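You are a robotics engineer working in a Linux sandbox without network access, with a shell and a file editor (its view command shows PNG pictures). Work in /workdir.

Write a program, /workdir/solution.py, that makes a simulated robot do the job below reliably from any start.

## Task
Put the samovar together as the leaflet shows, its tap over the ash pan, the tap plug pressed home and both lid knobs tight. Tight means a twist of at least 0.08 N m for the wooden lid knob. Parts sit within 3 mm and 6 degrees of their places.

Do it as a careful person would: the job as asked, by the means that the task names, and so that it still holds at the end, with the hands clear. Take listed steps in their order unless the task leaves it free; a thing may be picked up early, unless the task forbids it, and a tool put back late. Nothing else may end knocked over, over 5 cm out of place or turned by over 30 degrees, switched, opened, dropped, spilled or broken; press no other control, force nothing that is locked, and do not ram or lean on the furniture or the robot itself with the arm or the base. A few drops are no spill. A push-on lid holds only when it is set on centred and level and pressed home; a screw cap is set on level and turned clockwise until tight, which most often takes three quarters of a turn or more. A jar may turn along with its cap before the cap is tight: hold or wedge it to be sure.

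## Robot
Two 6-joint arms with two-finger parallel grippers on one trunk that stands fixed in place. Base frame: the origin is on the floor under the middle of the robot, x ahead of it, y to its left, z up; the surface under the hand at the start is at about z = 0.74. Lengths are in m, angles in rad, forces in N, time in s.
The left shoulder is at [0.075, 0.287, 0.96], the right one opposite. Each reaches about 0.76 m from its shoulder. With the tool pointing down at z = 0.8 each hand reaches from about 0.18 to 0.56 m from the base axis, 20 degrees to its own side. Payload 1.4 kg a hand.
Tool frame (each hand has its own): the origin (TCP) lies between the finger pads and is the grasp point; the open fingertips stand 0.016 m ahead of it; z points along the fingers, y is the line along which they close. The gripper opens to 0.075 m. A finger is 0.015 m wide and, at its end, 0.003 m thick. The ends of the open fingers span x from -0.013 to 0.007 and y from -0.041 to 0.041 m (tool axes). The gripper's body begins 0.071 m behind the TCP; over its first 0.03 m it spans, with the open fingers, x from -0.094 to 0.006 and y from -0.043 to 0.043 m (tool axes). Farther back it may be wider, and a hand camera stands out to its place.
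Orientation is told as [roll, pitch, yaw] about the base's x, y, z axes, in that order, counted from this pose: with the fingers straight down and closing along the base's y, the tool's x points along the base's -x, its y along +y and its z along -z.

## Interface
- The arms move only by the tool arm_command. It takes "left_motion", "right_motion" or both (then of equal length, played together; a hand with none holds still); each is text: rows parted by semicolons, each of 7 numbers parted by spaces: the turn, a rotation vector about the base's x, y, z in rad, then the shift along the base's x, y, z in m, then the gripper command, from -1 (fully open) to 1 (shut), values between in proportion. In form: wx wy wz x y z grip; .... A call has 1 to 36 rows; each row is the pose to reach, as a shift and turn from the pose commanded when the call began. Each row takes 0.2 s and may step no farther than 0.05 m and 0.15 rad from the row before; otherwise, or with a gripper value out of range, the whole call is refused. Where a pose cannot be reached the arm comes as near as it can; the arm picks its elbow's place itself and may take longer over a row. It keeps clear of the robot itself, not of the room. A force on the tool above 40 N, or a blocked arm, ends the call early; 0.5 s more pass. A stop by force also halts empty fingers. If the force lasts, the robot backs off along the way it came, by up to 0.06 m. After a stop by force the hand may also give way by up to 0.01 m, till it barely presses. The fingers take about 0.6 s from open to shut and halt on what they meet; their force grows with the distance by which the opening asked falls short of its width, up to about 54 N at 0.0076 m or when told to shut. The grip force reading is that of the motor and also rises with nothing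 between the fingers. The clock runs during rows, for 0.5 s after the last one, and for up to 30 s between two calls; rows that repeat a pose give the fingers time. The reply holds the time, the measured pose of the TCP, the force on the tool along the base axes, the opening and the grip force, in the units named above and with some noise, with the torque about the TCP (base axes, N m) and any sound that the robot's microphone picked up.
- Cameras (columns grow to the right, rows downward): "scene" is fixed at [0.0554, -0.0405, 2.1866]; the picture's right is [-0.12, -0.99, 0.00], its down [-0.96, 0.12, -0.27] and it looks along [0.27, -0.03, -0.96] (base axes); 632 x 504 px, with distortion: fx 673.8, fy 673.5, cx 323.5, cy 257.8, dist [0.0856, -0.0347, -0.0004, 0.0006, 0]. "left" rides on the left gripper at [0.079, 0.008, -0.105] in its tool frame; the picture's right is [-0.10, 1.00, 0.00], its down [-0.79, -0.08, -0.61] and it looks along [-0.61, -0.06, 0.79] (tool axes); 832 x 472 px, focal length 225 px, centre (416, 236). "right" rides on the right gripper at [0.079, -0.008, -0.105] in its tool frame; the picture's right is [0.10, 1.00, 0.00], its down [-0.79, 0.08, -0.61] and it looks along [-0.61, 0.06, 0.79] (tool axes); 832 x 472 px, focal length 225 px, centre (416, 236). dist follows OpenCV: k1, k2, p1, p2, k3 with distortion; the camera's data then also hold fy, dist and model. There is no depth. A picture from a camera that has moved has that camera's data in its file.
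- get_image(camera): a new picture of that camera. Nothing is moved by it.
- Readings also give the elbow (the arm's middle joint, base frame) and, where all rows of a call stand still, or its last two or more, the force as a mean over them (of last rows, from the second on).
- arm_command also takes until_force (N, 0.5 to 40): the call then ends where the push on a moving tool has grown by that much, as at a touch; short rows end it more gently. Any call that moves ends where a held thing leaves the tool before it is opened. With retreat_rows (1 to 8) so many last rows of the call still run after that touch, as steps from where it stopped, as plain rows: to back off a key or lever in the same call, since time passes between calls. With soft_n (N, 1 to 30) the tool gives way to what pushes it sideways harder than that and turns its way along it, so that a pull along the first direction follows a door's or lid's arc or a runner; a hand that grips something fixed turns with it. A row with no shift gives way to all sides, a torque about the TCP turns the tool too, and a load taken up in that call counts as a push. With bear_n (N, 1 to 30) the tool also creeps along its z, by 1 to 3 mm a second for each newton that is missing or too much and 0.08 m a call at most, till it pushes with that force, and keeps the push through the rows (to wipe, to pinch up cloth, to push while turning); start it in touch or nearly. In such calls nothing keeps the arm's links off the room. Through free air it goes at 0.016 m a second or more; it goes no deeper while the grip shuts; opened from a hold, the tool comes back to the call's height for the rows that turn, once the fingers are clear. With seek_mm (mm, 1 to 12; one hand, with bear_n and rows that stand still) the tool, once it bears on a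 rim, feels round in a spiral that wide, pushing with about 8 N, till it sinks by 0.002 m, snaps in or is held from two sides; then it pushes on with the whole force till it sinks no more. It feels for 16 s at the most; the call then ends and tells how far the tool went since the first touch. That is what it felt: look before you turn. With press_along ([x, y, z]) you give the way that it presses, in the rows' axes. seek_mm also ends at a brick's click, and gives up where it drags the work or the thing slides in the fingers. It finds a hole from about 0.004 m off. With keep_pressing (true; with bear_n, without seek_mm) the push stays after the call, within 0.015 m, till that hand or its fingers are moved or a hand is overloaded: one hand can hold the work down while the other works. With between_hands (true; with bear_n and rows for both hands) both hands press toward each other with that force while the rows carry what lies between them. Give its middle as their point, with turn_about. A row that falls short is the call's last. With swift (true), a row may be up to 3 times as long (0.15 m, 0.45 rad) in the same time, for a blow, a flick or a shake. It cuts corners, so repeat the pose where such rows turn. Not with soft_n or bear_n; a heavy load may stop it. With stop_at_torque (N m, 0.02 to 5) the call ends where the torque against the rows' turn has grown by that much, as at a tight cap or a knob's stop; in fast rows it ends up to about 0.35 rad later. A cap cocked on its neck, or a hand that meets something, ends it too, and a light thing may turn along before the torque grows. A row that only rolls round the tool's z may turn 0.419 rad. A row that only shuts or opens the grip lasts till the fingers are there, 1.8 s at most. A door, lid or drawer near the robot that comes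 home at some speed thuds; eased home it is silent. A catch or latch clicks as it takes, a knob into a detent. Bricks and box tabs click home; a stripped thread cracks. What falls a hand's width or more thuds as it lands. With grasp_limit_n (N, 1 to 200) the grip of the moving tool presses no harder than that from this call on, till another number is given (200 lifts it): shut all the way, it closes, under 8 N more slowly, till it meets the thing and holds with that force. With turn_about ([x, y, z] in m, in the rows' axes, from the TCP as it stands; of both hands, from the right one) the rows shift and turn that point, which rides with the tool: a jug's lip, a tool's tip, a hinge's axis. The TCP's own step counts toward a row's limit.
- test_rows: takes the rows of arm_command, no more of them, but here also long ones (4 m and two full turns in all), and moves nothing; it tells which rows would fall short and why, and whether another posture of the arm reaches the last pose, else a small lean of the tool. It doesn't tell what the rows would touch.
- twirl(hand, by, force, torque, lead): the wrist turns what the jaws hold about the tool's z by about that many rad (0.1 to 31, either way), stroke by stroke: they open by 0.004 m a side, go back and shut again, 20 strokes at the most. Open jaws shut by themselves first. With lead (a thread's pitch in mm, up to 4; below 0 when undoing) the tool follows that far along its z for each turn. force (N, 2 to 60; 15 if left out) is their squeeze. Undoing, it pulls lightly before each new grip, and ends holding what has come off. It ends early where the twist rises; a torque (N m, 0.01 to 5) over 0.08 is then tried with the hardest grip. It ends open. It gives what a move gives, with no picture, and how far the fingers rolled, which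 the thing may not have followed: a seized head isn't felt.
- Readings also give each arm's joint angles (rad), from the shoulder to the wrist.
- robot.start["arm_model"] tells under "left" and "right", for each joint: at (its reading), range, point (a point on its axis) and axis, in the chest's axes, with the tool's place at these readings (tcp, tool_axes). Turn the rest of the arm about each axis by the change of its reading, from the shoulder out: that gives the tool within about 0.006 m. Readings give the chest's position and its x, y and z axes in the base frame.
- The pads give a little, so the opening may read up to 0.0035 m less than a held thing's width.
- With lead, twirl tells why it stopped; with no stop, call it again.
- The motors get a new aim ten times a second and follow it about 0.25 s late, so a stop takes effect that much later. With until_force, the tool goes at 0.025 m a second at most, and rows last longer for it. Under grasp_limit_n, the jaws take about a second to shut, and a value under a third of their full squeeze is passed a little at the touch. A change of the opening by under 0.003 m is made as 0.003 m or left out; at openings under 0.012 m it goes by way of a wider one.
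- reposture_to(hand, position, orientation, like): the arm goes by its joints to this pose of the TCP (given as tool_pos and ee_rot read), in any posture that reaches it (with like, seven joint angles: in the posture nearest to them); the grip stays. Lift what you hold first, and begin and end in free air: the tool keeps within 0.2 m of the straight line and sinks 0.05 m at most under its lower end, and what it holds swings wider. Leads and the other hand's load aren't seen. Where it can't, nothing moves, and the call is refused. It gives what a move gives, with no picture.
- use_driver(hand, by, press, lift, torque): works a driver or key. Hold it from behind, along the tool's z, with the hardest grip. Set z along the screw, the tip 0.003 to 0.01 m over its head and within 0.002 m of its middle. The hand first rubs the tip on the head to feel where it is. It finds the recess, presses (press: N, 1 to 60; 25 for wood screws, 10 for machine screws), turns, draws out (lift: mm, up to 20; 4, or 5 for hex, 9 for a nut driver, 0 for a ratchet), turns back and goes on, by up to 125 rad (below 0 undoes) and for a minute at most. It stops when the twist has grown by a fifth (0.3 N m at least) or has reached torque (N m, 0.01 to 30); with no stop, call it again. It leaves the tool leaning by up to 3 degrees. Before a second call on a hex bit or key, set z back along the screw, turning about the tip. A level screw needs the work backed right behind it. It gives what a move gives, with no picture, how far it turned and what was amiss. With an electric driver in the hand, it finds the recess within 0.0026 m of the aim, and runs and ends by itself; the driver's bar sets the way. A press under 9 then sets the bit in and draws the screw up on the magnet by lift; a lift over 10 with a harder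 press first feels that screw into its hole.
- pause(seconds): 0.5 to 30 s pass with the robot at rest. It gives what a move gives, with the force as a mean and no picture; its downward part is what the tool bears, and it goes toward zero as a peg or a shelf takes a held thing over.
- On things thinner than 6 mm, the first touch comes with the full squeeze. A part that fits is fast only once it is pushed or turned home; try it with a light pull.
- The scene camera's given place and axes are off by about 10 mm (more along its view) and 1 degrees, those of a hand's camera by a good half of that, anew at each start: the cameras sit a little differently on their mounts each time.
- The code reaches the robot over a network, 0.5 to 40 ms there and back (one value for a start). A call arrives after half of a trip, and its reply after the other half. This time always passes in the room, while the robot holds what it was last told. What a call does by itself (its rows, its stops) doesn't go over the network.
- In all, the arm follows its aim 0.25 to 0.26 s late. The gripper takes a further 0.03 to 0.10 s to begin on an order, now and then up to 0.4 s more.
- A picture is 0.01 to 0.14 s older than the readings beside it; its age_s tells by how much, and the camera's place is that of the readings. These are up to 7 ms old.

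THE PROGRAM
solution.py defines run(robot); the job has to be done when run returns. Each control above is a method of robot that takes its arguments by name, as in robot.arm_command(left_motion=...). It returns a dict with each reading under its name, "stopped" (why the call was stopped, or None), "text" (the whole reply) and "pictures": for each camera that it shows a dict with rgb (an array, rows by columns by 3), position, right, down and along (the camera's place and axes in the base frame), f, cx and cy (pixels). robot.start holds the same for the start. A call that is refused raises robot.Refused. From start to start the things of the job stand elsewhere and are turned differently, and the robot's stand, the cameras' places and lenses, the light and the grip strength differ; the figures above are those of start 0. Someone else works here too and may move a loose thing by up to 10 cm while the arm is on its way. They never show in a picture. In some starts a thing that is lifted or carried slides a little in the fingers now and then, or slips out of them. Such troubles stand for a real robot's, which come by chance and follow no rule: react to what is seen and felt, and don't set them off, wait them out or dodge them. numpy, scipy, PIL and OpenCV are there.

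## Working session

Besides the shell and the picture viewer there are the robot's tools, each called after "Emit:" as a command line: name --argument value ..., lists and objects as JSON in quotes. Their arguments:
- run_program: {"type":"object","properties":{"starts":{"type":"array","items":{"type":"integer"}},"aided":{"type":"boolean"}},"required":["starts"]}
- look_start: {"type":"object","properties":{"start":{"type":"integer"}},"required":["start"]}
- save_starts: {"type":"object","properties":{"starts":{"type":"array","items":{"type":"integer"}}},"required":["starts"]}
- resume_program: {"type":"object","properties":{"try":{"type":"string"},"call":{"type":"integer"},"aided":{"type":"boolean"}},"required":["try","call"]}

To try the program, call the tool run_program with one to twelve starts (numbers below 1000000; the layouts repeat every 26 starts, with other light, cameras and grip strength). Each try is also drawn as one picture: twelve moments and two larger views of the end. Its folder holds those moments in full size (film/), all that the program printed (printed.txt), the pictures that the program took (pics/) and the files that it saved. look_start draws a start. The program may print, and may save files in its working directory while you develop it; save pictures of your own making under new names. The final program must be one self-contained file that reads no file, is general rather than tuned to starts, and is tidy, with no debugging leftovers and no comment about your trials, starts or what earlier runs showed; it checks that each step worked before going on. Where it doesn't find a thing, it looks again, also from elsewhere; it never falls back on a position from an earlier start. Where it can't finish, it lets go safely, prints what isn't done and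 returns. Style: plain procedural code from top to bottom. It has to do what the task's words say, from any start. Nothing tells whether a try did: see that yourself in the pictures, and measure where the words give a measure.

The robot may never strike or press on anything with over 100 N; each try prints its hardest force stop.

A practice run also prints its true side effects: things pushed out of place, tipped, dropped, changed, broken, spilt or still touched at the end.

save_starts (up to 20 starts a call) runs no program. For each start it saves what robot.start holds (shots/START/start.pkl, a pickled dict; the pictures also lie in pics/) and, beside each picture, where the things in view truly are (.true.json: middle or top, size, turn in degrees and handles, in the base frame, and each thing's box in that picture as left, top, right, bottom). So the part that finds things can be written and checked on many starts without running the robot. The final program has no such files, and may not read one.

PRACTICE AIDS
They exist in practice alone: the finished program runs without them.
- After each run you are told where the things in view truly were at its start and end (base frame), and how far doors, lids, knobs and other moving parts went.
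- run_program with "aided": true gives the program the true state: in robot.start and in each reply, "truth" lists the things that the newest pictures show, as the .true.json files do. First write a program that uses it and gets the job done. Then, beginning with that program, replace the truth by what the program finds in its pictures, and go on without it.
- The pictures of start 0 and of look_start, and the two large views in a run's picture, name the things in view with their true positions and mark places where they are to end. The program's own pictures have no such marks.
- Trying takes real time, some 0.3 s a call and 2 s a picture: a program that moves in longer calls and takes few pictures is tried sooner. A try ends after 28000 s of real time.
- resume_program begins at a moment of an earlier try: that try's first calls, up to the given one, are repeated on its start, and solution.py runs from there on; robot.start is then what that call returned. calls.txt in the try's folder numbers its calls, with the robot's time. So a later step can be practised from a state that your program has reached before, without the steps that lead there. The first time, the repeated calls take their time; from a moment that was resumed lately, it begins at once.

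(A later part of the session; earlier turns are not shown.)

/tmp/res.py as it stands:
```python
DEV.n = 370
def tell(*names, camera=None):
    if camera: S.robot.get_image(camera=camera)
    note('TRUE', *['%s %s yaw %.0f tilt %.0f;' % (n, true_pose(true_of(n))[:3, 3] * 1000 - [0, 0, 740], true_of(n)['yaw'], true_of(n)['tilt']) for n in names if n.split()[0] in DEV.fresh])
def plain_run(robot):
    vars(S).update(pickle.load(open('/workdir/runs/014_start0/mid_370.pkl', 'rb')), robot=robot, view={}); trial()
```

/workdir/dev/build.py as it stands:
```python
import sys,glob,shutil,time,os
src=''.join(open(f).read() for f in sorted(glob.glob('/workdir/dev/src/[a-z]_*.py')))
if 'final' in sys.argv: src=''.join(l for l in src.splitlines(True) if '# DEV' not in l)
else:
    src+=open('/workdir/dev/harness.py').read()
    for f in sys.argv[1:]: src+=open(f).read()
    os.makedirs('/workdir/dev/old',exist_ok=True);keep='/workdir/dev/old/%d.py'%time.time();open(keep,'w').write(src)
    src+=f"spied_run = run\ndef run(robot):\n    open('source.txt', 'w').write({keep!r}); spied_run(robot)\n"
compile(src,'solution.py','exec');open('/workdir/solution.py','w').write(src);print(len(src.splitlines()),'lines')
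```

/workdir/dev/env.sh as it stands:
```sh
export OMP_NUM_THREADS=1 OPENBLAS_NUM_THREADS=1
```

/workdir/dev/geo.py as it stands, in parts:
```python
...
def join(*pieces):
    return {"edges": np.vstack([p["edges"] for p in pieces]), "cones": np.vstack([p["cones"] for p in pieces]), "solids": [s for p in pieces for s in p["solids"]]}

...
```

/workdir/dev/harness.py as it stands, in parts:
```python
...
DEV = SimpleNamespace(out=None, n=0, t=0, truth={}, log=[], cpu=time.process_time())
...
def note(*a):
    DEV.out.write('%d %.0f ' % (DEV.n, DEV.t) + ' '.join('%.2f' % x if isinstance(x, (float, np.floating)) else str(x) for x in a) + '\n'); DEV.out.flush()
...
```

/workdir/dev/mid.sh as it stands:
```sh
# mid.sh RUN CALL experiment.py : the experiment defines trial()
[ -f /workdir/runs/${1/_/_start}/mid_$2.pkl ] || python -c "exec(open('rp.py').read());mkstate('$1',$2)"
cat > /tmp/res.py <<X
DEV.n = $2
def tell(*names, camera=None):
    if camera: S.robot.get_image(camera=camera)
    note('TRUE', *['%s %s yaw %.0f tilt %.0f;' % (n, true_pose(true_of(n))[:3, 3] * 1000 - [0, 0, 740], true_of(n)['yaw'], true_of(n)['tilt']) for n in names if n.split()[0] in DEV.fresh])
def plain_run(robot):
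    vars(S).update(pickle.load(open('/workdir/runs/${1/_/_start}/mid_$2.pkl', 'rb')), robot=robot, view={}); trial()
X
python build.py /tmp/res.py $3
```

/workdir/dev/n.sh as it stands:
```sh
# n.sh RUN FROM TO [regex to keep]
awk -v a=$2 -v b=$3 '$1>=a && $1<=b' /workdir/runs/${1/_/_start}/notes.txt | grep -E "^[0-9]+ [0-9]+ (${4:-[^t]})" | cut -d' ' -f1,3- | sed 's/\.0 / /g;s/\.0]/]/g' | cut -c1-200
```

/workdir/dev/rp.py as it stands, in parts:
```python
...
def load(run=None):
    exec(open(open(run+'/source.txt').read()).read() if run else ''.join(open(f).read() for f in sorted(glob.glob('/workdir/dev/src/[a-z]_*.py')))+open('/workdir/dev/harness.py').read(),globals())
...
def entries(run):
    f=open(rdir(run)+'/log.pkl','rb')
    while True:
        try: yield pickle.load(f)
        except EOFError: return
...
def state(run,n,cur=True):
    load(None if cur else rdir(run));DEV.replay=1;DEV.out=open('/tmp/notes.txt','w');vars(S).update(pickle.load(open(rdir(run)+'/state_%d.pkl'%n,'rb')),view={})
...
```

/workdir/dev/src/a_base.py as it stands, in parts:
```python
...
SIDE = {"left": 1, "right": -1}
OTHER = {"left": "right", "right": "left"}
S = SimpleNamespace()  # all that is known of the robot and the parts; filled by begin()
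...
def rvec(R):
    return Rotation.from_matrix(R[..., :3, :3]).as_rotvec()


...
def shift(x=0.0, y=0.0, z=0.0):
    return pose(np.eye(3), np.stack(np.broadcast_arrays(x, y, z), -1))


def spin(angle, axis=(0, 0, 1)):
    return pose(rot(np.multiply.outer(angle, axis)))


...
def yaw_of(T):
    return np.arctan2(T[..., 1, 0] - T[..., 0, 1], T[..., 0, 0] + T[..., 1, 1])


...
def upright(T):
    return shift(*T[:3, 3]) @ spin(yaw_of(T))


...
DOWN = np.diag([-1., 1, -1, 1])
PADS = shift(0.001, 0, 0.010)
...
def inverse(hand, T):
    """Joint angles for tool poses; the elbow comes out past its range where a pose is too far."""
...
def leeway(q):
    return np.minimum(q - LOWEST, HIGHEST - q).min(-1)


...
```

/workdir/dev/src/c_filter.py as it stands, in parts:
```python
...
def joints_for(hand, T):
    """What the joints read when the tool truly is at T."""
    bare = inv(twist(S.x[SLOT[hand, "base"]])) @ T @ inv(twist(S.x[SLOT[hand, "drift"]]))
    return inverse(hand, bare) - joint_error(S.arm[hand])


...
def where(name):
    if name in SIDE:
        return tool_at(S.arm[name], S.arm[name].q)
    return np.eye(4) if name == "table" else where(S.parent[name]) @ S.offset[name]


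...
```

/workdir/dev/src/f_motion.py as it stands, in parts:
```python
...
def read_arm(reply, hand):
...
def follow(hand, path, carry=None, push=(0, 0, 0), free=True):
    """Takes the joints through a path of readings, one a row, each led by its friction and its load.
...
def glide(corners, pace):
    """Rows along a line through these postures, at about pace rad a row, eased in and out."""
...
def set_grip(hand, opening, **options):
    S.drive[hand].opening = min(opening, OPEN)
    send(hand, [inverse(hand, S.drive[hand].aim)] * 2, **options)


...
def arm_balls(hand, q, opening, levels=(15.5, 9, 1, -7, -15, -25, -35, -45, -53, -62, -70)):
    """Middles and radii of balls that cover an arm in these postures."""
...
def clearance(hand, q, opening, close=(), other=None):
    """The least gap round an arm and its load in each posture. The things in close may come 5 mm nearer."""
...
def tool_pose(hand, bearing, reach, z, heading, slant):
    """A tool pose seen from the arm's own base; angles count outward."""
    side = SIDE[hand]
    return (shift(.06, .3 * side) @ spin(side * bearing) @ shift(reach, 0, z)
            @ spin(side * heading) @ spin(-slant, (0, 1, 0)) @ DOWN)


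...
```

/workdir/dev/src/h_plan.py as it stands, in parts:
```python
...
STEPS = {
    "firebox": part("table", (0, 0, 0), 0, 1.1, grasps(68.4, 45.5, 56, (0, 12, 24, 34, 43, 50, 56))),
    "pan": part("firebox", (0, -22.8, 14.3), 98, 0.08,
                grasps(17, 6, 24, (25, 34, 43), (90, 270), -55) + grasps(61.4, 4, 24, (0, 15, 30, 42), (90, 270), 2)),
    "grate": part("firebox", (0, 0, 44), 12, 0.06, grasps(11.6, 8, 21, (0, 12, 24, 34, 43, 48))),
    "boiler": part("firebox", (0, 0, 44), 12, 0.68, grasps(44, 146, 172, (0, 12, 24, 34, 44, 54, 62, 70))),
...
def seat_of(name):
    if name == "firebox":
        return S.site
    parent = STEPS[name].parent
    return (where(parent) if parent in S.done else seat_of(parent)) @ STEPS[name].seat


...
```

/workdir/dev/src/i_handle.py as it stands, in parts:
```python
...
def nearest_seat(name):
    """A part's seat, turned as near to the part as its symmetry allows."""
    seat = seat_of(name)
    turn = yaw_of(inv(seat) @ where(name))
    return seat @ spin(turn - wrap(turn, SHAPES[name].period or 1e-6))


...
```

```bash
cd /workdir/dev; for s in 0 2 3 4; do echo == $s; grep -E "REPLY|press|rim|twirled|versus (plug|knob)|placed" ../runs/016_start$s/notes.txt | cut -d' ' -f1,3- | sed 's/\.0 / /g;s/\.0]/]/g;s/hand out of reach, approached as far as the arm can//' | cut -c1-250; done; ./n.sh 016_0 405 416 'versus|follow'; ./n.sh 016_4 108 116 'plan|follow|CHECK'
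```

```text
== 0
150 placed pan True
182 placed grate True
231 placed boiler True
257 versus plug true [-0.3 -92.5 71] yaw -0 tilt 2 mine [-1.1 -92.7 72.3] [1.7 -0.2 179.7]
262 versus plug true [-0.8 -93.7 51] yaw -1 tilt 1 mine [-0.7 -95.8 48.4] [-0.7 0.9 179.1]
262 rim [inf inf inf 1.3 1.2 1.3] [-11.1 -13.4 -20.5 -11.9 -11.1 -11.1]
269 REPLY arm_command None ["right joints allow a turn about the tool's z of: [1.745, -0.698]", 'heard: snap']
270 press right 8 [2.8 -0.4 2.9] [-0.3, -0.3, 7.4]
271 versus plug true [-0.7 -94.2 49] yaw -1 tilt 1 mine [-2.8 -93.4 48.9] [-0.4 -0.1 178]
272 press left 15 [2.5 -0.3 2.1] [2.2, -1.1, 15.2]
273 versus plug true [-0.7 -94.2 49] yaw -1 tilt 1 mine [-2.5 -93.5 48.1] [-0.5 0 177.8]
274 press right 19 [3 -1.6 2.5] [1.7, 0.6, 17.7]
275 versus plug true [0.5 -94.2 48] yaw 0 tilt 0 mine [-3 -92.2 48.5] [-0.4 -0.4 177.8]
276 press left 24 [2 -1.3 1.9] [1.1, 0.0, 24.1]
277 versus plug true [0.5 -94.2 48] yaw 0 tilt 0 mine [-2 -92.5 47.9] [-0.3 0 177.6]
278 press left 33 [0.9 1 -2.8] [4.5, -1.1, 33.6]
279 versus plug true [0.5 -94.2 48] yaw 0 tilt 0 mine [-0.9 -94.8 43.2] [-0.9 1 177.7]
280 press left 15 [3.4 -0.9 2] [-2.9, 2.6, 17.2]
281 versus plug true [0.5 -94.2 48] yaw 0 tilt 0 mine [-3.4 -92.9 48] [-0.3 -0.2 177.7]
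282 press right 8 [3.8 -1.5 2.4] [-0.3, -1.3, 9.3]
283 versus plug true [0.5 -94.2 48] yaw 0 tilt 0 mine [-3.8 -92.3 48.4] [-0.2 -0.3 177.7]
284 press left 3 [3.1 -1.5 3.1] [-1.1, 0.1, 7.1]
285 versus plug true [0.5 -94.2 48] yaw 0 tilt 0 mine [-3.1 -92.3 49.1] [-0.3 -0.5 177.6]
286 press right 0 [3.1 -1.5 3.1] [3.7, 2.6, 6]
287 versus plug true [0.5 -94.2 48] yaw 0 tilt 0 mine [-3.1 -92.3 49.1] [-0.3 -0.5 177.6]
294 placed plug True
294 versus plug true [-0.7 -94.2 48] yaw 0 tilt 0 mine [-0.7 -92.8 47.8] [-0.4 0.7 177.2]
346 placed lid True
378 versus knob 1 true [56.3 0.5 20] yaw 78 tilt 1 mine [-55.8 -0.1 20.4] [0.7 -0.7 -120.1]
383 versus knob 1 true [56 0.5 13] yaw 79 tilt 0 mine [-56.8 0.3 13.4] [0.3 -0.1 -119.7]
386 REPLY twirl the twist at the wrist rose to the torque asked for ['fingers rolled: 0.122', 'strokes: 2', 'stopped: the twist at the wrist rose to the torque asked for']
386 twirled [-9 -29 40 -17 2 171] 36.00
387 versus knob 1 true [55.8 -0.5 13] yaw 68 tilt 0 mine [-56.9 0.3 13.4] [0.3 -0.1 -119.7]
391 placed knob 1 True
391 versus knob 1 true [55.8 -0.5 13] yaw 68 tilt 0 mine [-55.7 0 13.1] [0.1 -0 -130]
416 REPLY arm_command None ["right : row 18 (row 18: the arm would meet the robot's body; short by 0.013 m and 0.017 rad)", "right joints allow a turn about the tool's z of: [0.0, 0]"]
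== 2
120 placed pan True
164 placed grate True
213 placed boiler True
235 versus plug true [-0.8 -92.5 71] yaw -179 tilt 4 mine [-1.7 -92.4 73.6] [-0.5 0.7 -180]
240 versus plug true [1.4 -93.7 49] yaw -180 tilt 4 mine [-0.2 -94 51.1] [0.7 0.3 179.6]
240 rim [inf inf inf 1.8 1.5 1.5] [-11.3 -11.2 -24.7 -27.3 -14.5 -11.8]
250 press right 8 [1.7 -0.3 4.8] [2.6, 0.4, 9.5]
251 versus plug true [1.6 -93.2 48] yaw -178 tilt 4 mine [-1.7 -93.5 50.8] [1.4 0.3 179.6]
252 REPLY arm_command None ['left : row 1 (row 1: the arm would meet the other arm; short by 0.011 m and 0.035 rad)', "left joints allow a turn about the tool's z of: [0.0, -1.745]"]
== 3
122 placed pan True
169 placed grate True
218 placed boiler True
243 versus plug true [-2.3 -92.7 71] yaw 0 tilt 3 mine [-2.7 -92.2 72] [0.6 1.4 -0.1]
248 versus plug true [0.6 -93.4 49] yaw 0 tilt 1 mine [0.1 -94 49.3] [-0.1 -0 -0.1]
248 rim [inf inf inf inf 1.3 1.3] [-11.5 -11.4 -18.8 -17.8 -11.4 -11.3]
262 press right 8 [-2.6 -1.4 2.8] [3.1, 4.2, 6.8]
263 versus plug true [0.7 -93.9 49] yaw 2 tilt 2 mine [-2.6 -95.2 48.8] [-0.4 0.6 0.1]
264 press left 15 [-3 -1 2.2] [2.2, 0.3, 13.5]
265 versus plug true [0.7 -93.9 48] yaw 2 tilt 2 mine [-3 -94.8 48.2] [-0.3 0.6 0.1]
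266 press right 19 [-3.1 -1 2.2] [-0.4, 1.2, 17.9]
267 versus plug true [0.7 -93.9 48] yaw 2 tilt 2 mine [-3.1 -94.8 48.2] [-0.3 0.7 0.1]
268 REPLY arm_command None ["left joints allow a turn about the tool's z of: [0.349, -1.571]", 'heard: snap']
268 press left 24 [-3.5 -1.3 0.7] [0.2, 1.1, 21.7]
269 versus plug true [-0.2 -93.7 48] yaw 2 tilt 1 mine [-3.5 -95.1 46.7] [-0.4 0.8 0.1]
270 press left 33 [-0.5 -3.1 -3.2] [1.9, 1.3, 31.2]
271 versus plug true [-0.2 -93.7 48] yaw 2 tilt 1 mine [-0.5 -96.9 42.8] [-0.9 0.1 0.1]
272 press left 15 [-3.6 -1.4 0.7] [1.0, 2.6, 19.4]
273 versus plug true [-0.2 -93.7 48] yaw 2 tilt 1 mine [-3.6 -95.2 46.7] [-0.5 0.8 0.1]
274 press right 8 [-3.6 -1.4 0.7] [-2.2, 0.1, 11.4]
275 versus plug true [-0.2 -93.7 48] yaw 2 tilt 1 mine [-3.6 -95.2 46.7] [-0.5 0.8 0.1]
276 press left 3 [-3.5 -0.9 1.7] [4.1, 1.1, 7.3]
277 versus plug true [-0.2 -93.7 48] yaw 2 tilt 1 mine [-3.5 -94.7 47.7] [-0.3 0.9 0]
278 press right 0 [-3.5 -0.9 1.7] [-2.1, 0.2, 4.6]
279 versus plug true [-0.2 -93.7 48] yaw 2 tilt 1 mine [-3.5 -94.7 47.7] [-0.3 0.9 0]
283 REPLY arm_command stopped in row 1 (left hand): the force on the tool passed its limit at 40 N (the readings are from after the stop); the commanded pose is now the measured one ["left joints allow a turn about the tool's z of: [0.873, -1.571]", 
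== 4
115 REPLY arm_command None ["left : row 4 (row 4: the arm would meet the robot's body; short by 0.006 m and 0.017 rad)", "left joints allow a turn about the tool's z of: [0.0, -2.269]"]
406 follow left 23 [-5 -7 3 -3 3 1] [1 1 1 -1 -1 -1] 0.01
408 follow left 5 [5 -3 3 -5 -0 0] [-1 1 1 -1 -1 -1] 0.01
409 follow left 6 [3 12 -3 -13 0 5] [-1 1 1 -1 -0.6 -1] 0.01
410 follow left 3 [0 0 0 0 0 0] [0.3 0.6 0.6 -0.6 -0.4 -0.3] 0.01
412 follow left 6 [-2 -9 6 -3 2 -1] [1 -1 -1 1 -1 1] 0.01
414 follow left 18 [-3 3 -3 -0 0 -2] [1 -1 -1 1 1 1] 0.01
108 follow right 23 [-1 -3 -5 -11 -14 3] [-1 -1 1 1 1 1] 1.29
109 follow left 12 [-2 -8 9 1 -2 3] [-1 1 1 -1 -1 1] 0.05
111 follow left 4 [-3 1 7 -6 -4 3] [-1 1 1 -1 -1 1] 0.05
113 follow left 6 [-3 -1 4 -2 -4 1] [-1 1 1 -1 -1 1] 0.05
```

```bash
cd /workdir/dev; . env.sh; cat > t5.py <<'E'
exec(open('rp.py').read())
state('011_3',98);S.x[:]=0
for run,n,h in ('016_0',416,'right'),('016_4',115,'left'),('016_2',252,'left'):
  for i,e in enumerate(entries(run)):
    if i==n:
        r=e[2]
        for k in SIDE: S.arm[k]=read_arm(r,k)
        q=S.arm[h].q;p,rr=arm_balls(h,q,.04);g=np.maximum(p[:,0]-.135,p[:,2]-.885)-rr;k=g.argmin();print(run,np.degrees(q),np.array(r[h+'_tool_pos'])*1000,np.array(r[h+'_elbow'])*1000,g[k]*1000,p[k]*1000,len(p)-k,r[h+'_gripper_width'])
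        o,ro=arm_balls(OTHER[h],S.arm[OTHER[h]].q,0.004);p,rr=arm_balls(h,q,.004);d=norm(p[:,None]-o,axis=2)-rr[:,None]-ro;a,b=np.unravel_index(d.argmin(),d.shape);print(d.min(),len(p)-a,len(o)-b,np.degrees(S.arm[OTHER[h]].q))
E
python t5.py; ls ../runs/016_start4/film/
```

```text
016_0 [69.8 48.3 -15.5 50.5 -2.7 -107.5] [263.4 154.6 814.2] [135.1 -96.1 1135.9] 30.514437896109374 [181.5 120.1 889.7] 25 0.0459
0.19440668398262084 2 11 [54.6 -3.3 14.7 70.1 -0.0 0.1]
016_4 [28.2 15.9 56.3 -5.9 -1.1 1.9] [305.4 436.6 761.6] [140.9 344.3 1214.0] 31.86027076242984 [193.9 378.7 831.6] 11 0.0386
0.5534548993800436 8 8 [-54.4 -3.0 14.9 70.7 0.8 -0.2]
016_2 [-39.6 27.1 2.8 53.1 -2.7 -21.3] [341.1 57.0 881.2] [167.9 210.8 1195.0] 82.05118449677693 [244.1 88.8 983.4] 11 0.005
-0.005834833792214715 1 2 [42.4 11.5 14.3 56.3 12.6 51.5]
00_0s.png
01_14s.png
02_33s.png
03_45s.png
04_77s.png
05_88s.png
06_106s.png
07_121s.png
08_137s.png
09_153s.png
10_182s.png
11_202s.png
```

View /workdir/runs/016_start2/film.png

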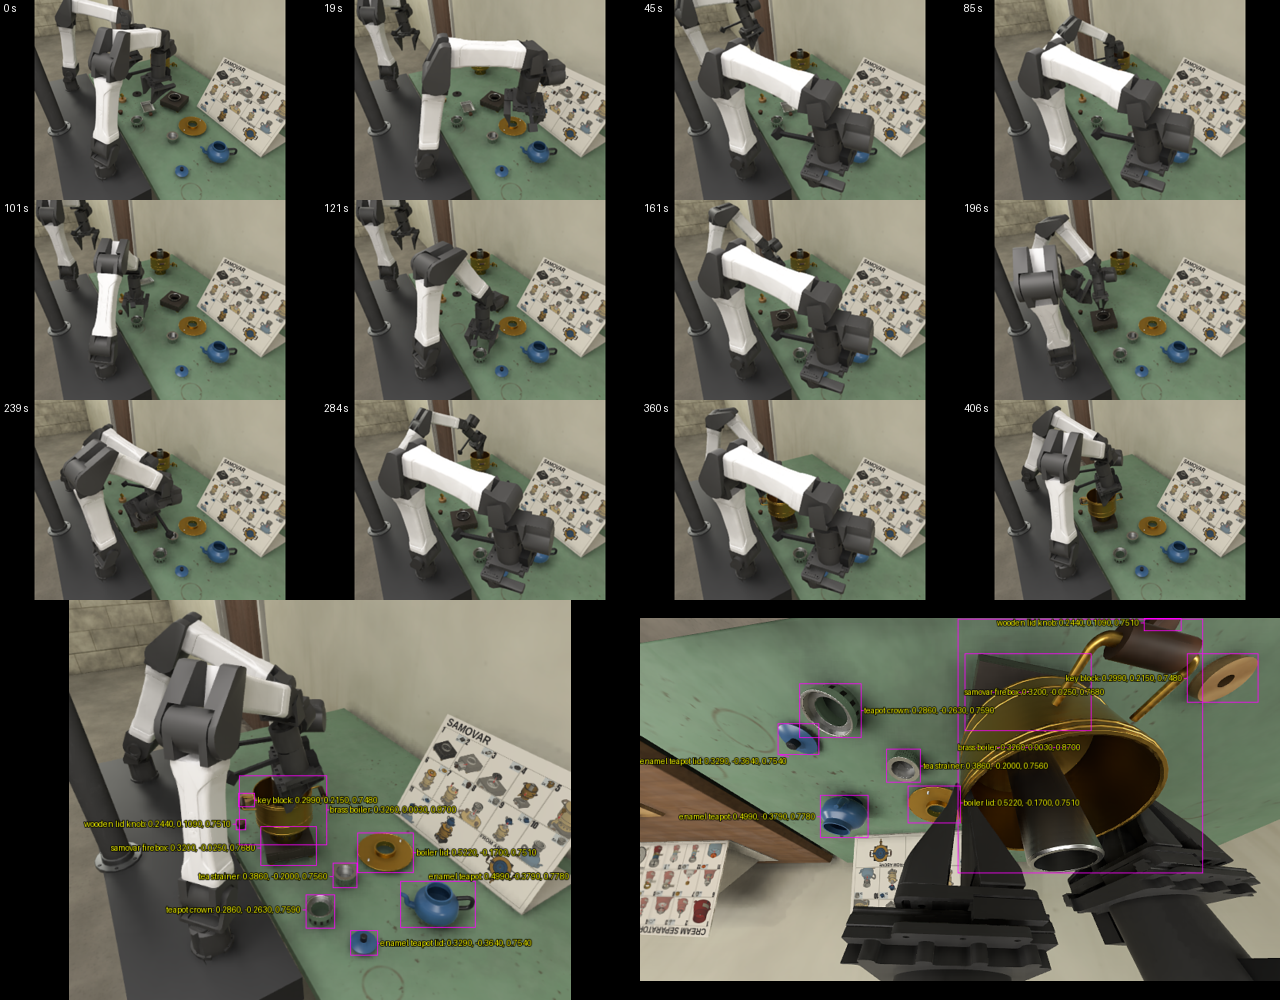

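```bash
cd /workdir/dev; . env.sh; ./n.sh 016_0 380 386 'follow|plan'; cat > /tmp/x.py <<'E'
def trial():
    hand='right'; name='knob 1'
    out=[]; rng=np.random.default_rng(0); aim=S.drive['left'].aim
    while len(out)<160:
        T=tool_pose('left',*rng.uniform([-1.1,.2,.76,-2,0],[.8,.5,.93,2,.8])); q=inverse('left',T); q0=inverse('left',shift(x=.08)@T)
        p,r=arm_balls('left',q,.04); g=(np.maximum(p[:,0]-.135,p[:,2]-.885)-r).min()
        if min(leeway(q),leeway(q0))<.1 or not -.01<g<.04: continue
        rows='; '.join(' '.join('%.5f'%v for v in np.r_[rvec(U@inv(aim)),(U-aim)[:3,3],0]) for U in (shift(x=.08)@T,T))
        out.append((T,S.robot.r.test_rows(left_motion=rows)['text']))
    pickle.dump(out,open('rows.pkl','wb'))
    tell('knob 1','lid','boiler',camera='right')
    base=where(hand); 
    def turn(a,b,z=0):
        q=joints_for(hand, shift(z=z)@base@spin(np.linspace(a,b,8)[1:]))
        follow(hand, glide([S.arm[hand].q,*q],.1), free=False)
        note('off', (inv(where('lid'))@where(hand))[:3,3]*1000, np.degrees(yaw_of(inv(base)@where(hand))))
    a=0
    for limit in [10]*10+[15,20,30,50]:
        set_grip(hand,0,grasp_limit_n=limit)
        note('limit',limit,DEV.last['right_grasp_force'])
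        while a<.89:
            turn(a,a+.6); a+=.6
            tell('knob 1','lid',camera='right')
        set_grip(hand,.033)
        turn(a,-.9); a=-.9
        tell('knob 1','lid','boiler',camera='right')
E
./mid.sh 016_0 385 /tmp/x.py
```

```text
380 follow right 5 [3 14 7 -8 -4 2] [-1 -1 1 -1 -1 -1] 0.01
381 follow right 3 [0 0 -2 0 0 1] [-0.4 -0.6 0.6 -0.6 -0.6 -0.5] 0.01
385 follow left 20 [4 24 -10 8 3 3] [1 -1 -1 1 -1 -1] 0.02
1719 lines
```

Emit:
resume_program --try "016_start0" --call 385 --aided true

```text
start 0: the program ran to its end; ended at 764 s after 299 calls; force stops 0; side effects: sam boiler is still touched; picture: runs/017_start0/film.png
truly, at the start (base frame, m): samovar firebox middle [0.51, -0.035, 0.768], turned -98.0 degrees; ash pan middle [0.306, -0.049, 0.752], turned -87.0 degrees; fire grate middle [0.363, 0.367, 0.75], turned -149.0 degrees; brass boiler middle [0.623, 0.202, 0.826], turned -94.0 degrees; boiler lid middle [0.538, -0.219, 0.751], turned 94.0 degrees; teapot crown middle [0.321, -0.151, 0.759], turned -98.0 degrees; enamel teapot middle [0.459, -0.499, 0.778], turned -99.0 degrees; tea strainer middle [0.274, -0.442, 0.756], turned 140.0 degrees; enamel teapot lid middle [0.407, -0.291, 0.754], turned -91.0 degrees; tap plug middle [0.392, 0.201, 0.769], turned -119.0 degrees; wooden lid knob middle [0.29, 0.215, 0.751], turned 28.0 degrees; wooden lid knob middle [0.307, 0.093, 0.751], turned 18.0 degrees; key block middle [0.392, 0.201, 0.748], turned -119.0 degrees
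truly, at the end (base frame, m): samovar firebox middle [0.372, -0.016, 0.768], turned -164.0 degrees; ash pan middle [0.368, 0.007, 0.766], turned -164.0 degrees; fire grate middle [0.372, -0.015, 0.794], turned 91.0 degrees; brass boiler middle [0.359, 0.006, 0.87], turned -149.0 degrees; boiler lid middle [0.374, -0.017, 0.924], turned -169.0 degrees; teapot crown middle [0.321, -0.151, 0.759], turned -98.0 degrees; enamel teapot middle [0.459, -0.499, 0.778], turned -99.0 degrees; tea strainer middle [0.274, -0.442, 0.756], turned 140.0 degrees; enamel teapot lid middle [0.407, -0.291, 0.754], turned -91.0 degrees; tap plug middle [0.324, 0.064, 0.857], turned -149.0 degrees; wooden lid knob middle [0.29, 0.215, 0.751], turned 28.0 degrees; wooden lid knob middle [0.319, -0.028, 0.934], turned -33.0 degrees; key block middle [0.392, 0.201, 0.748], turned -119.0 degrees
calls 524 time 763.5 cpu 6
```

```bash
cd /workdir/dev; ./n.sh 017_0 385 999 'TRUE|limit|off|follow|REPLY' | sed 's/follow right [0-9]* \(\[[^]]*\]\).*/\1/;s/TRUE knob 1//;s/ tilt 0//g;s/^[0-9]* //' | tr '\n' ' ' | sed 's/limit/\nlimit/g' | cut -c1-560
```

```text
 [316 -30 186] yaw -86; lid [371 -15 173] yaw -165; boiler [372.7 -16.1 44] yaw -165; 
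limit 10 14.30 [-1 0 6 -4 -11 4] off [-55.5 -1.2 35.3] 33.76  [316 -28 186] yaw -120; lid [371 -15 173] yaw -167; [-4 1 1 -5 -7 9] off [-55.3 -3.3 35] 68.49  [319 -28 186] yaw -154; lid [374 -17 173] yaw -169; [-1 -2 2 -11 4 2] off [-56.2 -0.9 36.3] -51.44  [319 -28 186] yaw -154; lid [374 -17 173] yaw -169; boiler [372.7 -16.1 44] yaw -165; 
limit 10 11.00 [1 0 3 -1 -2 12] off [-56.8 1.6 34.2] -18.58  [318 -27 186] yaw 172; lid [373 -18 173] yaw -171; [-1 2 -6 0 -5 1] off [-56 -1.5 34.3] 17.05  [319 -30 187] yaw 139; lid [374 -16 173] yaw -166; [-1 -3 -0 -2 -7 3] off [-55.2 -1.5 33.9] 51.32  [320 -30 186] yaw 105; lid [375 -18 173] yaw -168; [1 -4 3 -13 7 2] off [-54.9 -3.9 35.7] -50.87  [320 -30 186] yaw 105; lid [375 -18 173] yaw -168; boiler [373.7 -17.1 44] yaw -165; 
limit 10 10.50 [-1 13 -13 15 -4 -4] off [-56.8 2.8 34.4] -17.76  [317 -26 187] yaw 71 tilt 1; lid [372 -15 172] yaw -169 tilt 1; [-1 3 -11 2 -4 2] off [-57.2 -1.7 33.2] 16.94  [318 -30 186] yaw 36; lid [372 -17 173] yaw -167; [-1 2 -8 -2 -4 2] off [-57.3 -1.8 33.7] 51.38  [318 -30 186] yaw 2; lid [372 -17 173] yaw -167; [1 3 -5 -9 7 5] off [-55.3 -4.3 36.5] -51.07  [318 -30 186] yaw 2; lid [372 -17 173] yaw -167; boiler [371.9 -16.4 44] yaw -160; 
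limit 10 10.70 [1 10 -1 -2 -3 3] off [-57.7 1.1 36.4] -18.07  [317 -28 186] yaw -31; lid [371 -17 173] yaw -168; [-2 5 -1 -4 1 4] off [-56.5 -0.2 36.5] 16.82  [318 -28 186] yaw -65; lid [373 -17 173] yaw -169; [-3 2 2 -5 -1 12] off [-56.5 -0.2 36.3] 50.69  [318 -28 186] yaw -99; lid [373 -17 173] yaw -168; [1 3 -8 -9 7 0] off [-56.2 -4.6 35.6] -50.74  [318 -30 186] yaw -98; lid [373 -18 173] yaw -167; boiler [372.3 -17.3 44] yaw -159; 
limit 10 11.00 [1 7 1 -2 -3 9] off [-57.3 1.1 35.8] -18.41  [318 -27 185] yaw -130; lid [373 -18 173] yaw -170; [-1 3 -6 1 -1 1] off [-56.2 -0.7 34.4] 17.05  [319 -29 186] yaw -167; lid [374 -17 173] yaw -168; [-3 -2 -3 -0 -3 5] off [-56.2 -0.5 33.6] 51.09  [319 -29 185] yaw 159; lid [374 -18 173] yaw -168; [-0 -2 3 -13 7 -2] off [-55.2 -3.4 36.4] -50.69  [319 -29 185] yaw 159; lid [374 -17 173] yaw -168; boiler [373.6 -16.8 44] yaw -156; 
limit 10 9.30 [1 11 -4 1 -3 5] off [-57.6 0.9 36.3] -18.18  [318 -28 185] yaw 126; lid [373 -17 173] yaw -169; [-2 3 -1 -4 0 10] off [-56.7 -0.5 35.8] 16.48  [319 -29 185] yaw 92; lid [374 -18 173] yaw -168; [-3 2 2 -3 -1 7] off [-55.9 0.1 36.3] 50.97  [319 -29 185] yaw 57; lid [374 -18 173] yaw -168; [3 -2 -3 -13 7 2] off [-55.7 -5.3 35.2] -50.75  [319 -29 185] yaw 57; lid [374 -18 173] yaw -168; boiler [373.6 -16.8 44] yaw -156; 
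limit 10 10.70 [-3 1 -2 -1 7 2] off [-59.3 3.6 33.3] -18.23  [315 -25 185] yaw 25; lid [371 -17 173] yaw -172; [-6 -6 5 -7 5 8] off [-57.1 1.9 34.7] 16.37  [317 -27 186] yaw -9; lid [372 -16 173] yaw -169; [-3 -3 -0 -7 4 9] off [-57.7 0.1 34.3] 50.86  [317 -29 186] yaw -44; lid [372 -17 173] yaw -167; [1 1 -6 -11 7 0] off [-56.3 -4.6 35.5] -50.74  [317 -29 185] yaw -44; lid [372 -17 173] yaw -167; boiler [371.6 -15.8 44] yaw -156; 
limit 10 11.20 [-1 5 -1 -4 -2 0] off [-58.5 1.6 34.8] -18.01  [317 -27 185] yaw -77; lid [372 -16 173] yaw -169; [-4 3 -6 -2 2 4] off [-57.7 0.2 34.6] 16.71  [318 -29 185] yaw -111; lid [373 -17 173] yaw -168; [-3 0 -3 -5 2 3] off [-57.5 -0.2 34.5] 51.21  [318 -30 185] yaw -146; lid [372 -18 173] yaw -167; [3 1 -4 -14 7 2] off [-56.1 -5.5 36.1] -50.75  [318 -30 185] yaw -146; lid [372 -17 173] yaw -167; boiler [372 -16.6 44] yaw -155; 
limit 10 12.60 [-1 10 -4 -3 -2 3] off [-58.7 1.3 35.8] -18.18  [317 -28 185] yaw -178; lid [372 -17 173] yaw -169; [-4 5 -6 -2 1 8] off [-57.7 -0.1 35.3] 16.48  [318 -29 185] yaw 148; lid [373 -18 173] yaw -168; [-5 5 -5 -2 1 5] off [-57.8 0.3 35.6] 50.97  [318 -29 184] yaw 113; lid [373 -18 173] yaw -168; [1 -1 -2 -13 7 2] off [-55.7 -4.4 36] -50.87  [318 -29 184] yaw 113; lid [373 -18 173] yaw -168; boiler [372 -16.6 44] yaw -155; 
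limit 10 11.80 [1 3 -2 6 1 5] off [-56.5 2.4 33.6] -18.18  [319 -25 184] yaw 80; lid [374 -16 173] yaw -171; [-2 6 -15 10 2 4] off [-56.6 -0.1 33.6] 16.82  [319 -29 184] yaw 45; lid [374 -17 173] yaw -168; [-3 2 -8 5 -1 0] off [-56.4 -0.2 33.8] 51.37  [319 -30 184] yaw 11; lid [374 -18 173] yaw -167; [3 5 -14 -6 5 2] off [-55.8 -5.8 35.1] -50.76  [319 -30 184] yaw 11; lid [374 -18 173] yaw -167; boiler [373.4 -16.3 44] yaw -149; 
limit 15 10.30 [-1 8 -6 2 -4 7] off [-58.4 1.1 34.5] -18.41  [317 -27 184] yaw -21; lid [372 -17 173] yaw -170; [-2 -0 -1 -2 0 10] off [-56.3 -0.2 34.7] 16.48  [319 -29 184] yaw -56; lid [374 -17 173] yaw -168; [-3 2 -5 0 -1 7] off [-56.9 -0.4 34.5] 50.97  [319 -30 184] yaw -91; lid [374 -18 173] yaw -168; [-0 1 -4 -6 5 -3] off [-54.8 -3.6 35.6] -50.63  [319 -30 184] yaw -91; lid [374 -18 173] yaw -168; boiler [372.4 -16.3 44] yaw -149; 
limit 20 16.20 [-1 8 -2 1 -3 2] off [-57.7 2 35.4] -18.12  [317 -27 184] yaw -123; lid [372 -17 173] yaw -170; [-2 3 -2 -2 1 1] off [-56.3 -0 35.5] 17.00  [319 -29 184] yaw -158; lid [374 -17 173] yaw -168; [-5 5 -7 -0 -3 5] off [-57.5 -0.3 34.9] 50.97  [318 -30 184] yaw 168; lid [373 -18 173] yaw -168; [-0 1 -7 -7 7 -2] off [-55.6 -3.7 35.3] -50.69  [318 -30 184] yaw 168; lid [373 -18 173] yaw -168; boiler [372.4 -16.3 44] yaw -149; 
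limit 30 26.30 [-1 5 -1 -2 -4 9] off [-58 1.3 34.7] -18.52  [318 -27 184] yaw 136; lid [373 -18 173] yaw -170; [-2 5 -6 0 0 6] off [-56.8 -0.4 35.2] 16.71  [319 -29 184] yaw 101; lid [374 -18 173] yaw -169; [-5 5 -7 4 -1 7] off [-56.9 0.4 35] 50.86  [319 -29 184] yaw 67; lid [373 -18 173] yaw -168; [-0 1 -5 -6 5 4] off [-54.8 -4 35.7] -51.06  [319 -29 184] yaw 67; lid [373 -18 173] yaw -168; boiler [372.4 -16.3 44] yaw -149; 
limit 50 54.00 [1 15 -13 6 -4 5] off [-58.6 0.3 35.2] -18.18  [317 -28 183] yaw 36; lid [372 -18 173] yaw -169; [-4 9 -9 3 1 3] off [-57.3 0.4 35.8] 16.77  [319 -28 183] yaw 1; lid [374 -18 173] yaw -169; [-5 3 -1 2 2 5] off [-56.1 1.3 35.7] 50.97  [319 -28 183] yaw -33; lid [374 -17 173] yaw -169; [1 3 -6 -7 7 4] off [-55.2 -4.2 36] -51.01  [319 -28 183] yaw -33; lid [374 -17 173] yaw -169; boiler [372.4 -16.3 44] yaw -149; 
```

```bash
cd /workdir/dev; . env.sh; cat > t5.py <<'E'
exec(open('rp.py').read());import re
state('011_3',98);S.x[:]=0;S.arm['left'].strain*=0
out=pickle.load(open('/workdir/runs/017_start0/rows.pkl','rb'));R=[]
for T,t in out:
    q=inverse('left',T);p,r=arm_balls('left',q,.0375);g=np.maximum(p[:,0]-.135,p[:,2]-.885)-r;k=g.argmin()
    R.append((len(p)-k,g[k]*1000,p[k,2],p[k,1],'meet' in t))
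R=np.array(R)
for lab,m in ('camera',R[:,0]==11),('other',R[:,0]!=11):
    print(lab,'hit',np.sort(R[m&(R[:,4]>0),1])[-8:],'free',np.sort(R[m&(R[:,4]==0),1])[:8],m.sum())
print([t for T,t in out if 'meet' in t][0])
E
python t5.py
cat > /tmp/x.py <<'E'
def trial():
    hand='right'; name='knob 1'
    base=upright(shift(*(where('lid')-seat_of('lid'))[:3,3])@nearest_seat('lid')@STEPS[name].seat); h0=yaw_of(inv(base)@where(hand)@DOWN)
    def Q(t,z): return joints_for(hand, base@shift(z=z)@spin(h0-t)@DOWN@inv(PADS))
    t=np.arange(-30,31)*.1; q=Q(t,.018); note('range',np.degrees(t[leeway(q)>.08]).round(),(clearance(hand,q[leeway(q)>.08],.032,['lid'])*1000).round())
    ok=t[(leeway(q)>.08)&(leeway(Q(t,.025))>.05)]; lo,hi=max(ok.min(),-2.2),min(ok.max(),.9)
    a=0
    def turn(path,free):
        follow(hand, glide([S.arm[hand].q,*path],.11), free=free)
        note('off', (inv(base)@where(hand)@PADS)[:3,3]*1000)
    set_grip(hand,.031);turn(Q(np.zeros(1),.018),True)
    for limit in [10]*11+[14,20,30,50]:
        set_grip(hand,0,grasp_limit_n=limit)
        note('limit',limit,DEV.last['right_grasp_force'])
        turn(Q(np.linspace(a,hi,16)[1:],.017),False)
        tell('knob 1','lid',camera='right')
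        set_grip(hand,.031)
        turn(Q(np.linspace(hi,lo,16)[1:],np.r_[[.024]*14,.018]),True); a=lo
        tell('knob 1','lid','boiler',camera='right')
E
./mid.sh 016_0 385 /tmp/x.py
```

```text
camera hit [30.5 31.5 33.1 33.9 34.6 36.9 48.4 49.6] free [-7.8 -3.7 -0.1 0.3 1.1 1.3 1.3 2.5] 121
other hit [7.9 10.6 14.2 17.7 21.0 34.3 47.4 48.2] free [4.3 7.4 13.4 14.3 16.9 17.1 18.6 23.4] 39
left hand would fall short: row 1, 2 (row 1: the arm would meet the other arm; short by 0.135 m and 0.332 rad; no clear posture reaches the last pose from here; it does with the tool turned by [0.227, 0.087, 0.087] rad about the base axes)
1712 lines
```

Emit:
resume_program --try "016_start0" --call 385 --aided true

```text
start 0: the program ran to its end; ended at 696 s after 58 calls; force stops 0; side effects: none; picture: runs/018_start0/film.png
truly, at the start (base frame, m): samovar firebox middle [0.51, -0.035, 0.768], turned -98.0 degrees; ash pan middle [0.306, -0.049, 0.752], turned -87.0 degrees; fire grate middle [0.363, 0.367, 0.75], turned -149.0 degrees; brass boiler middle [0.623, 0.202, 0.826], turned -94.0 degrees; boiler lid middle [0.538, -0.219, 0.751], turned 94.0 degrees; teapot crown middle [0.321, -0.151, 0.759], turned -98.0 degrees; enamel teapot middle [0.459, -0.499, 0.778], turned -99.0 degrees; tea strainer middle [0.274, -0.442, 0.756], turned 140.0 degrees; enamel teapot lid middle [0.407, -0.291, 0.754], turned -91.0 degrees; tap plug middle [0.392, 0.201, 0.769], turned -119.0 degrees; wooden lid knob middle [0.29, 0.215, 0.751], turned 28.0 degrees; wooden lid knob middle [0.307, 0.093, 0.751], turned 18.0 degrees; key block middle [0.392, 0.201, 0.748], turned -119.0 degrees
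truly, at the end (base frame, m): samovar firebox middle [0.372, -0.016, 0.768], turned -164.0 degrees; ash pan middle [0.368, 0.007, 0.766], turned -164.0 degrees; brass boiler middle [0.377, 0.012, 0.87], turned 169.0 degrees; boiler lid middle [0.373, -0.014, 0.924], turned 134.0 degrees; teapot crown middle [0.321, -0.151, 0.759], turned -98.0 degrees; enamel teapot middle [0.459, -0.499, 0.778], turned -99.0 degrees; tea strainer middle [0.274, -0.442, 0.756], turned 140.0 degrees; enamel teapot lid middle [0.407, -0.291, 0.754], turned -91.0 degrees; tap plug middle [0.39, 0.078, 0.857], turned 169.0 degrees; wooden lid knob middle [0.29, 0.215, 0.751], turned 28.0 degrees; wooden lid knob middle [0.334, 0.027, 0.934], turned -118.0 degrees; key block middle [0.392, 0.201, 0.748], turned -119.0 degrees
TROUBLE the right arm stopped: stopped in row 15 (right hand): the held thing left the tool; the commanded pose is now the measured one
calls 443 time 695.5 cpu 2
```

```bash
cd /workdir/dev; head -3 ../runs/018_start0/notes.txt | sed 's/\.0//g' | cut -c1-400; ./n.sh 018_0 385 999 'TRUE|limit|off|follow|REPLY' | sed 's/follow right [0-9]* \(\[[^]]*\]\).*/\1/;s/TRUE knob 1//;s/ tilt 0//g;s/^[0-9]* //;s/\(lid\|boiler\) \[[^]]*\]/\1/g;s/"right joints[^"]*"//' | tr '\n' ' ' | sed 's/limit/\nlimit/g' | cut -c1-400
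```

```text
385 0 range [-166 -160 -155 -149 -143 -138 -132 -126 -120 -115 -109 -103 -97 -92 -86 -80 -74 -69 -63 -57 -52 -46 -40 -34 -29 -23 -17 -11 -6 0 6 11
 17 23 29 34 40 46 52 57 63 69] [11 11 11 11 11 11 11 11 11 11 11 11 10 10 9 7 5 3 3 3 3 4 6 8 10 10 10 10 10 10 9 7 5 5 4 5 6 7 9 11 11 11]
387 551 follow right 3 [-5 2 -11 -0 -1 -3] [1 1 -1 1 -1 1] 01
[-5 2 -11 -0 -1 -3] off [-1.1 -2 17] 
limit 10 14.00 [-7 -1 6 2 -11 9] off [-1.7 1.6 16.2]  [316 -27 186] yaw -136; lid yaw -168; [-0 -1 2 -3 -5 3] off [0.8 -1 18.1]  [317 -27 186] yaw -136; lid yaw -168; boiler yaw -165; 
limit 10 8.00 [-5 10 -11 12 1 4] off [-2.8 4.4 17.6]  [316 -26 186] yaw 48; lid yaw -171; [2 5 -7 5 6 -2] off [1.2 -3.6 17.8]  [317 -26 186] yaw 48; lid yaw -171; boiler yaw -165; 
limit 10 11.70 [-4 -1 3 1 -1 -0] off [-2.1 4.9 17.6]  [319 -27 186] yaw -128; lid yaw -170; [-0 0 5 -5 6 3] off [1.6 -2.4 19.4]  [319 -27 186] yaw -128; lid yaw -170; boiler yaw -165; 
limit 10 14.20 [-4 3 -0 6 -2 3] off [-1.7 5 18.1]  [317 -25 185] yaw 56; lid yaw -173; [2 2 -6 4 8 3] off [1.3 -3 17.2]  [317 -25 185] yaw 56; lid yaw -173; boiler yaw -164; 
limit 10 7.50 [-2 -1 -2 3 -1 5] off [-2.6 3.7 16.3]  [318 -28 185] yaw -119; lid yaw -170; [-1 -7 5 -1 4 -2] off [2.2 -1.9 17.1]  [318 -28 185] yaw -119; lid yaw -170; boiler yaw -164; 
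limit 10 11.20 [-5 3 -2 5 -6 2] off [-2.2 4.2 17.4]  [317 -26 184] yaw 66; lid yaw -172; [-1 -1 7 -7 8 -2] off [0.9 -1.9 19.1]  [317 -26 184] yaw 66; lid yaw -172; boiler yaw -164; 
limit 10 11.60 [-4 -1 3 -1 -1 2] off [-2.7 4.7 17.6]  [318 -27 184] yaw -110; lid yaw -171; [-1 0 1 2 6 -4] off [1.4 -1.9 18.1]  [318 -27 184] yaw -110; lid yaw -171; boiler yaw -163; 
limit 10 11.00 [-4 -1 1 5 -4 5] off [-1.7 4.5 16.9]  [317 -25 184] yaw 74; lid yaw -174; [-0 1 -6 6 6 1] off [1.5 -2.5 16.6]  [317 -25 184] yaw 75; lid yaw -174; boiler yaw -163; 
limit 10 11.80 [-7 3 -4 17 1 16] off [-1.3 7 17.3]  [318 -25 183] yaw -90; lid yaw -174; [-1 -2 7 -9 6 3] off [0.8 -2.6 19.3]  [317 -24 183] yaw -90; lid yaw -174; boiler yaw -164; 
limit 10 5.70 REPLY arm_command stopped in row 15 (right hand): the held thing left the tool; the commanded pose is now the measured one [, 'sto 
```

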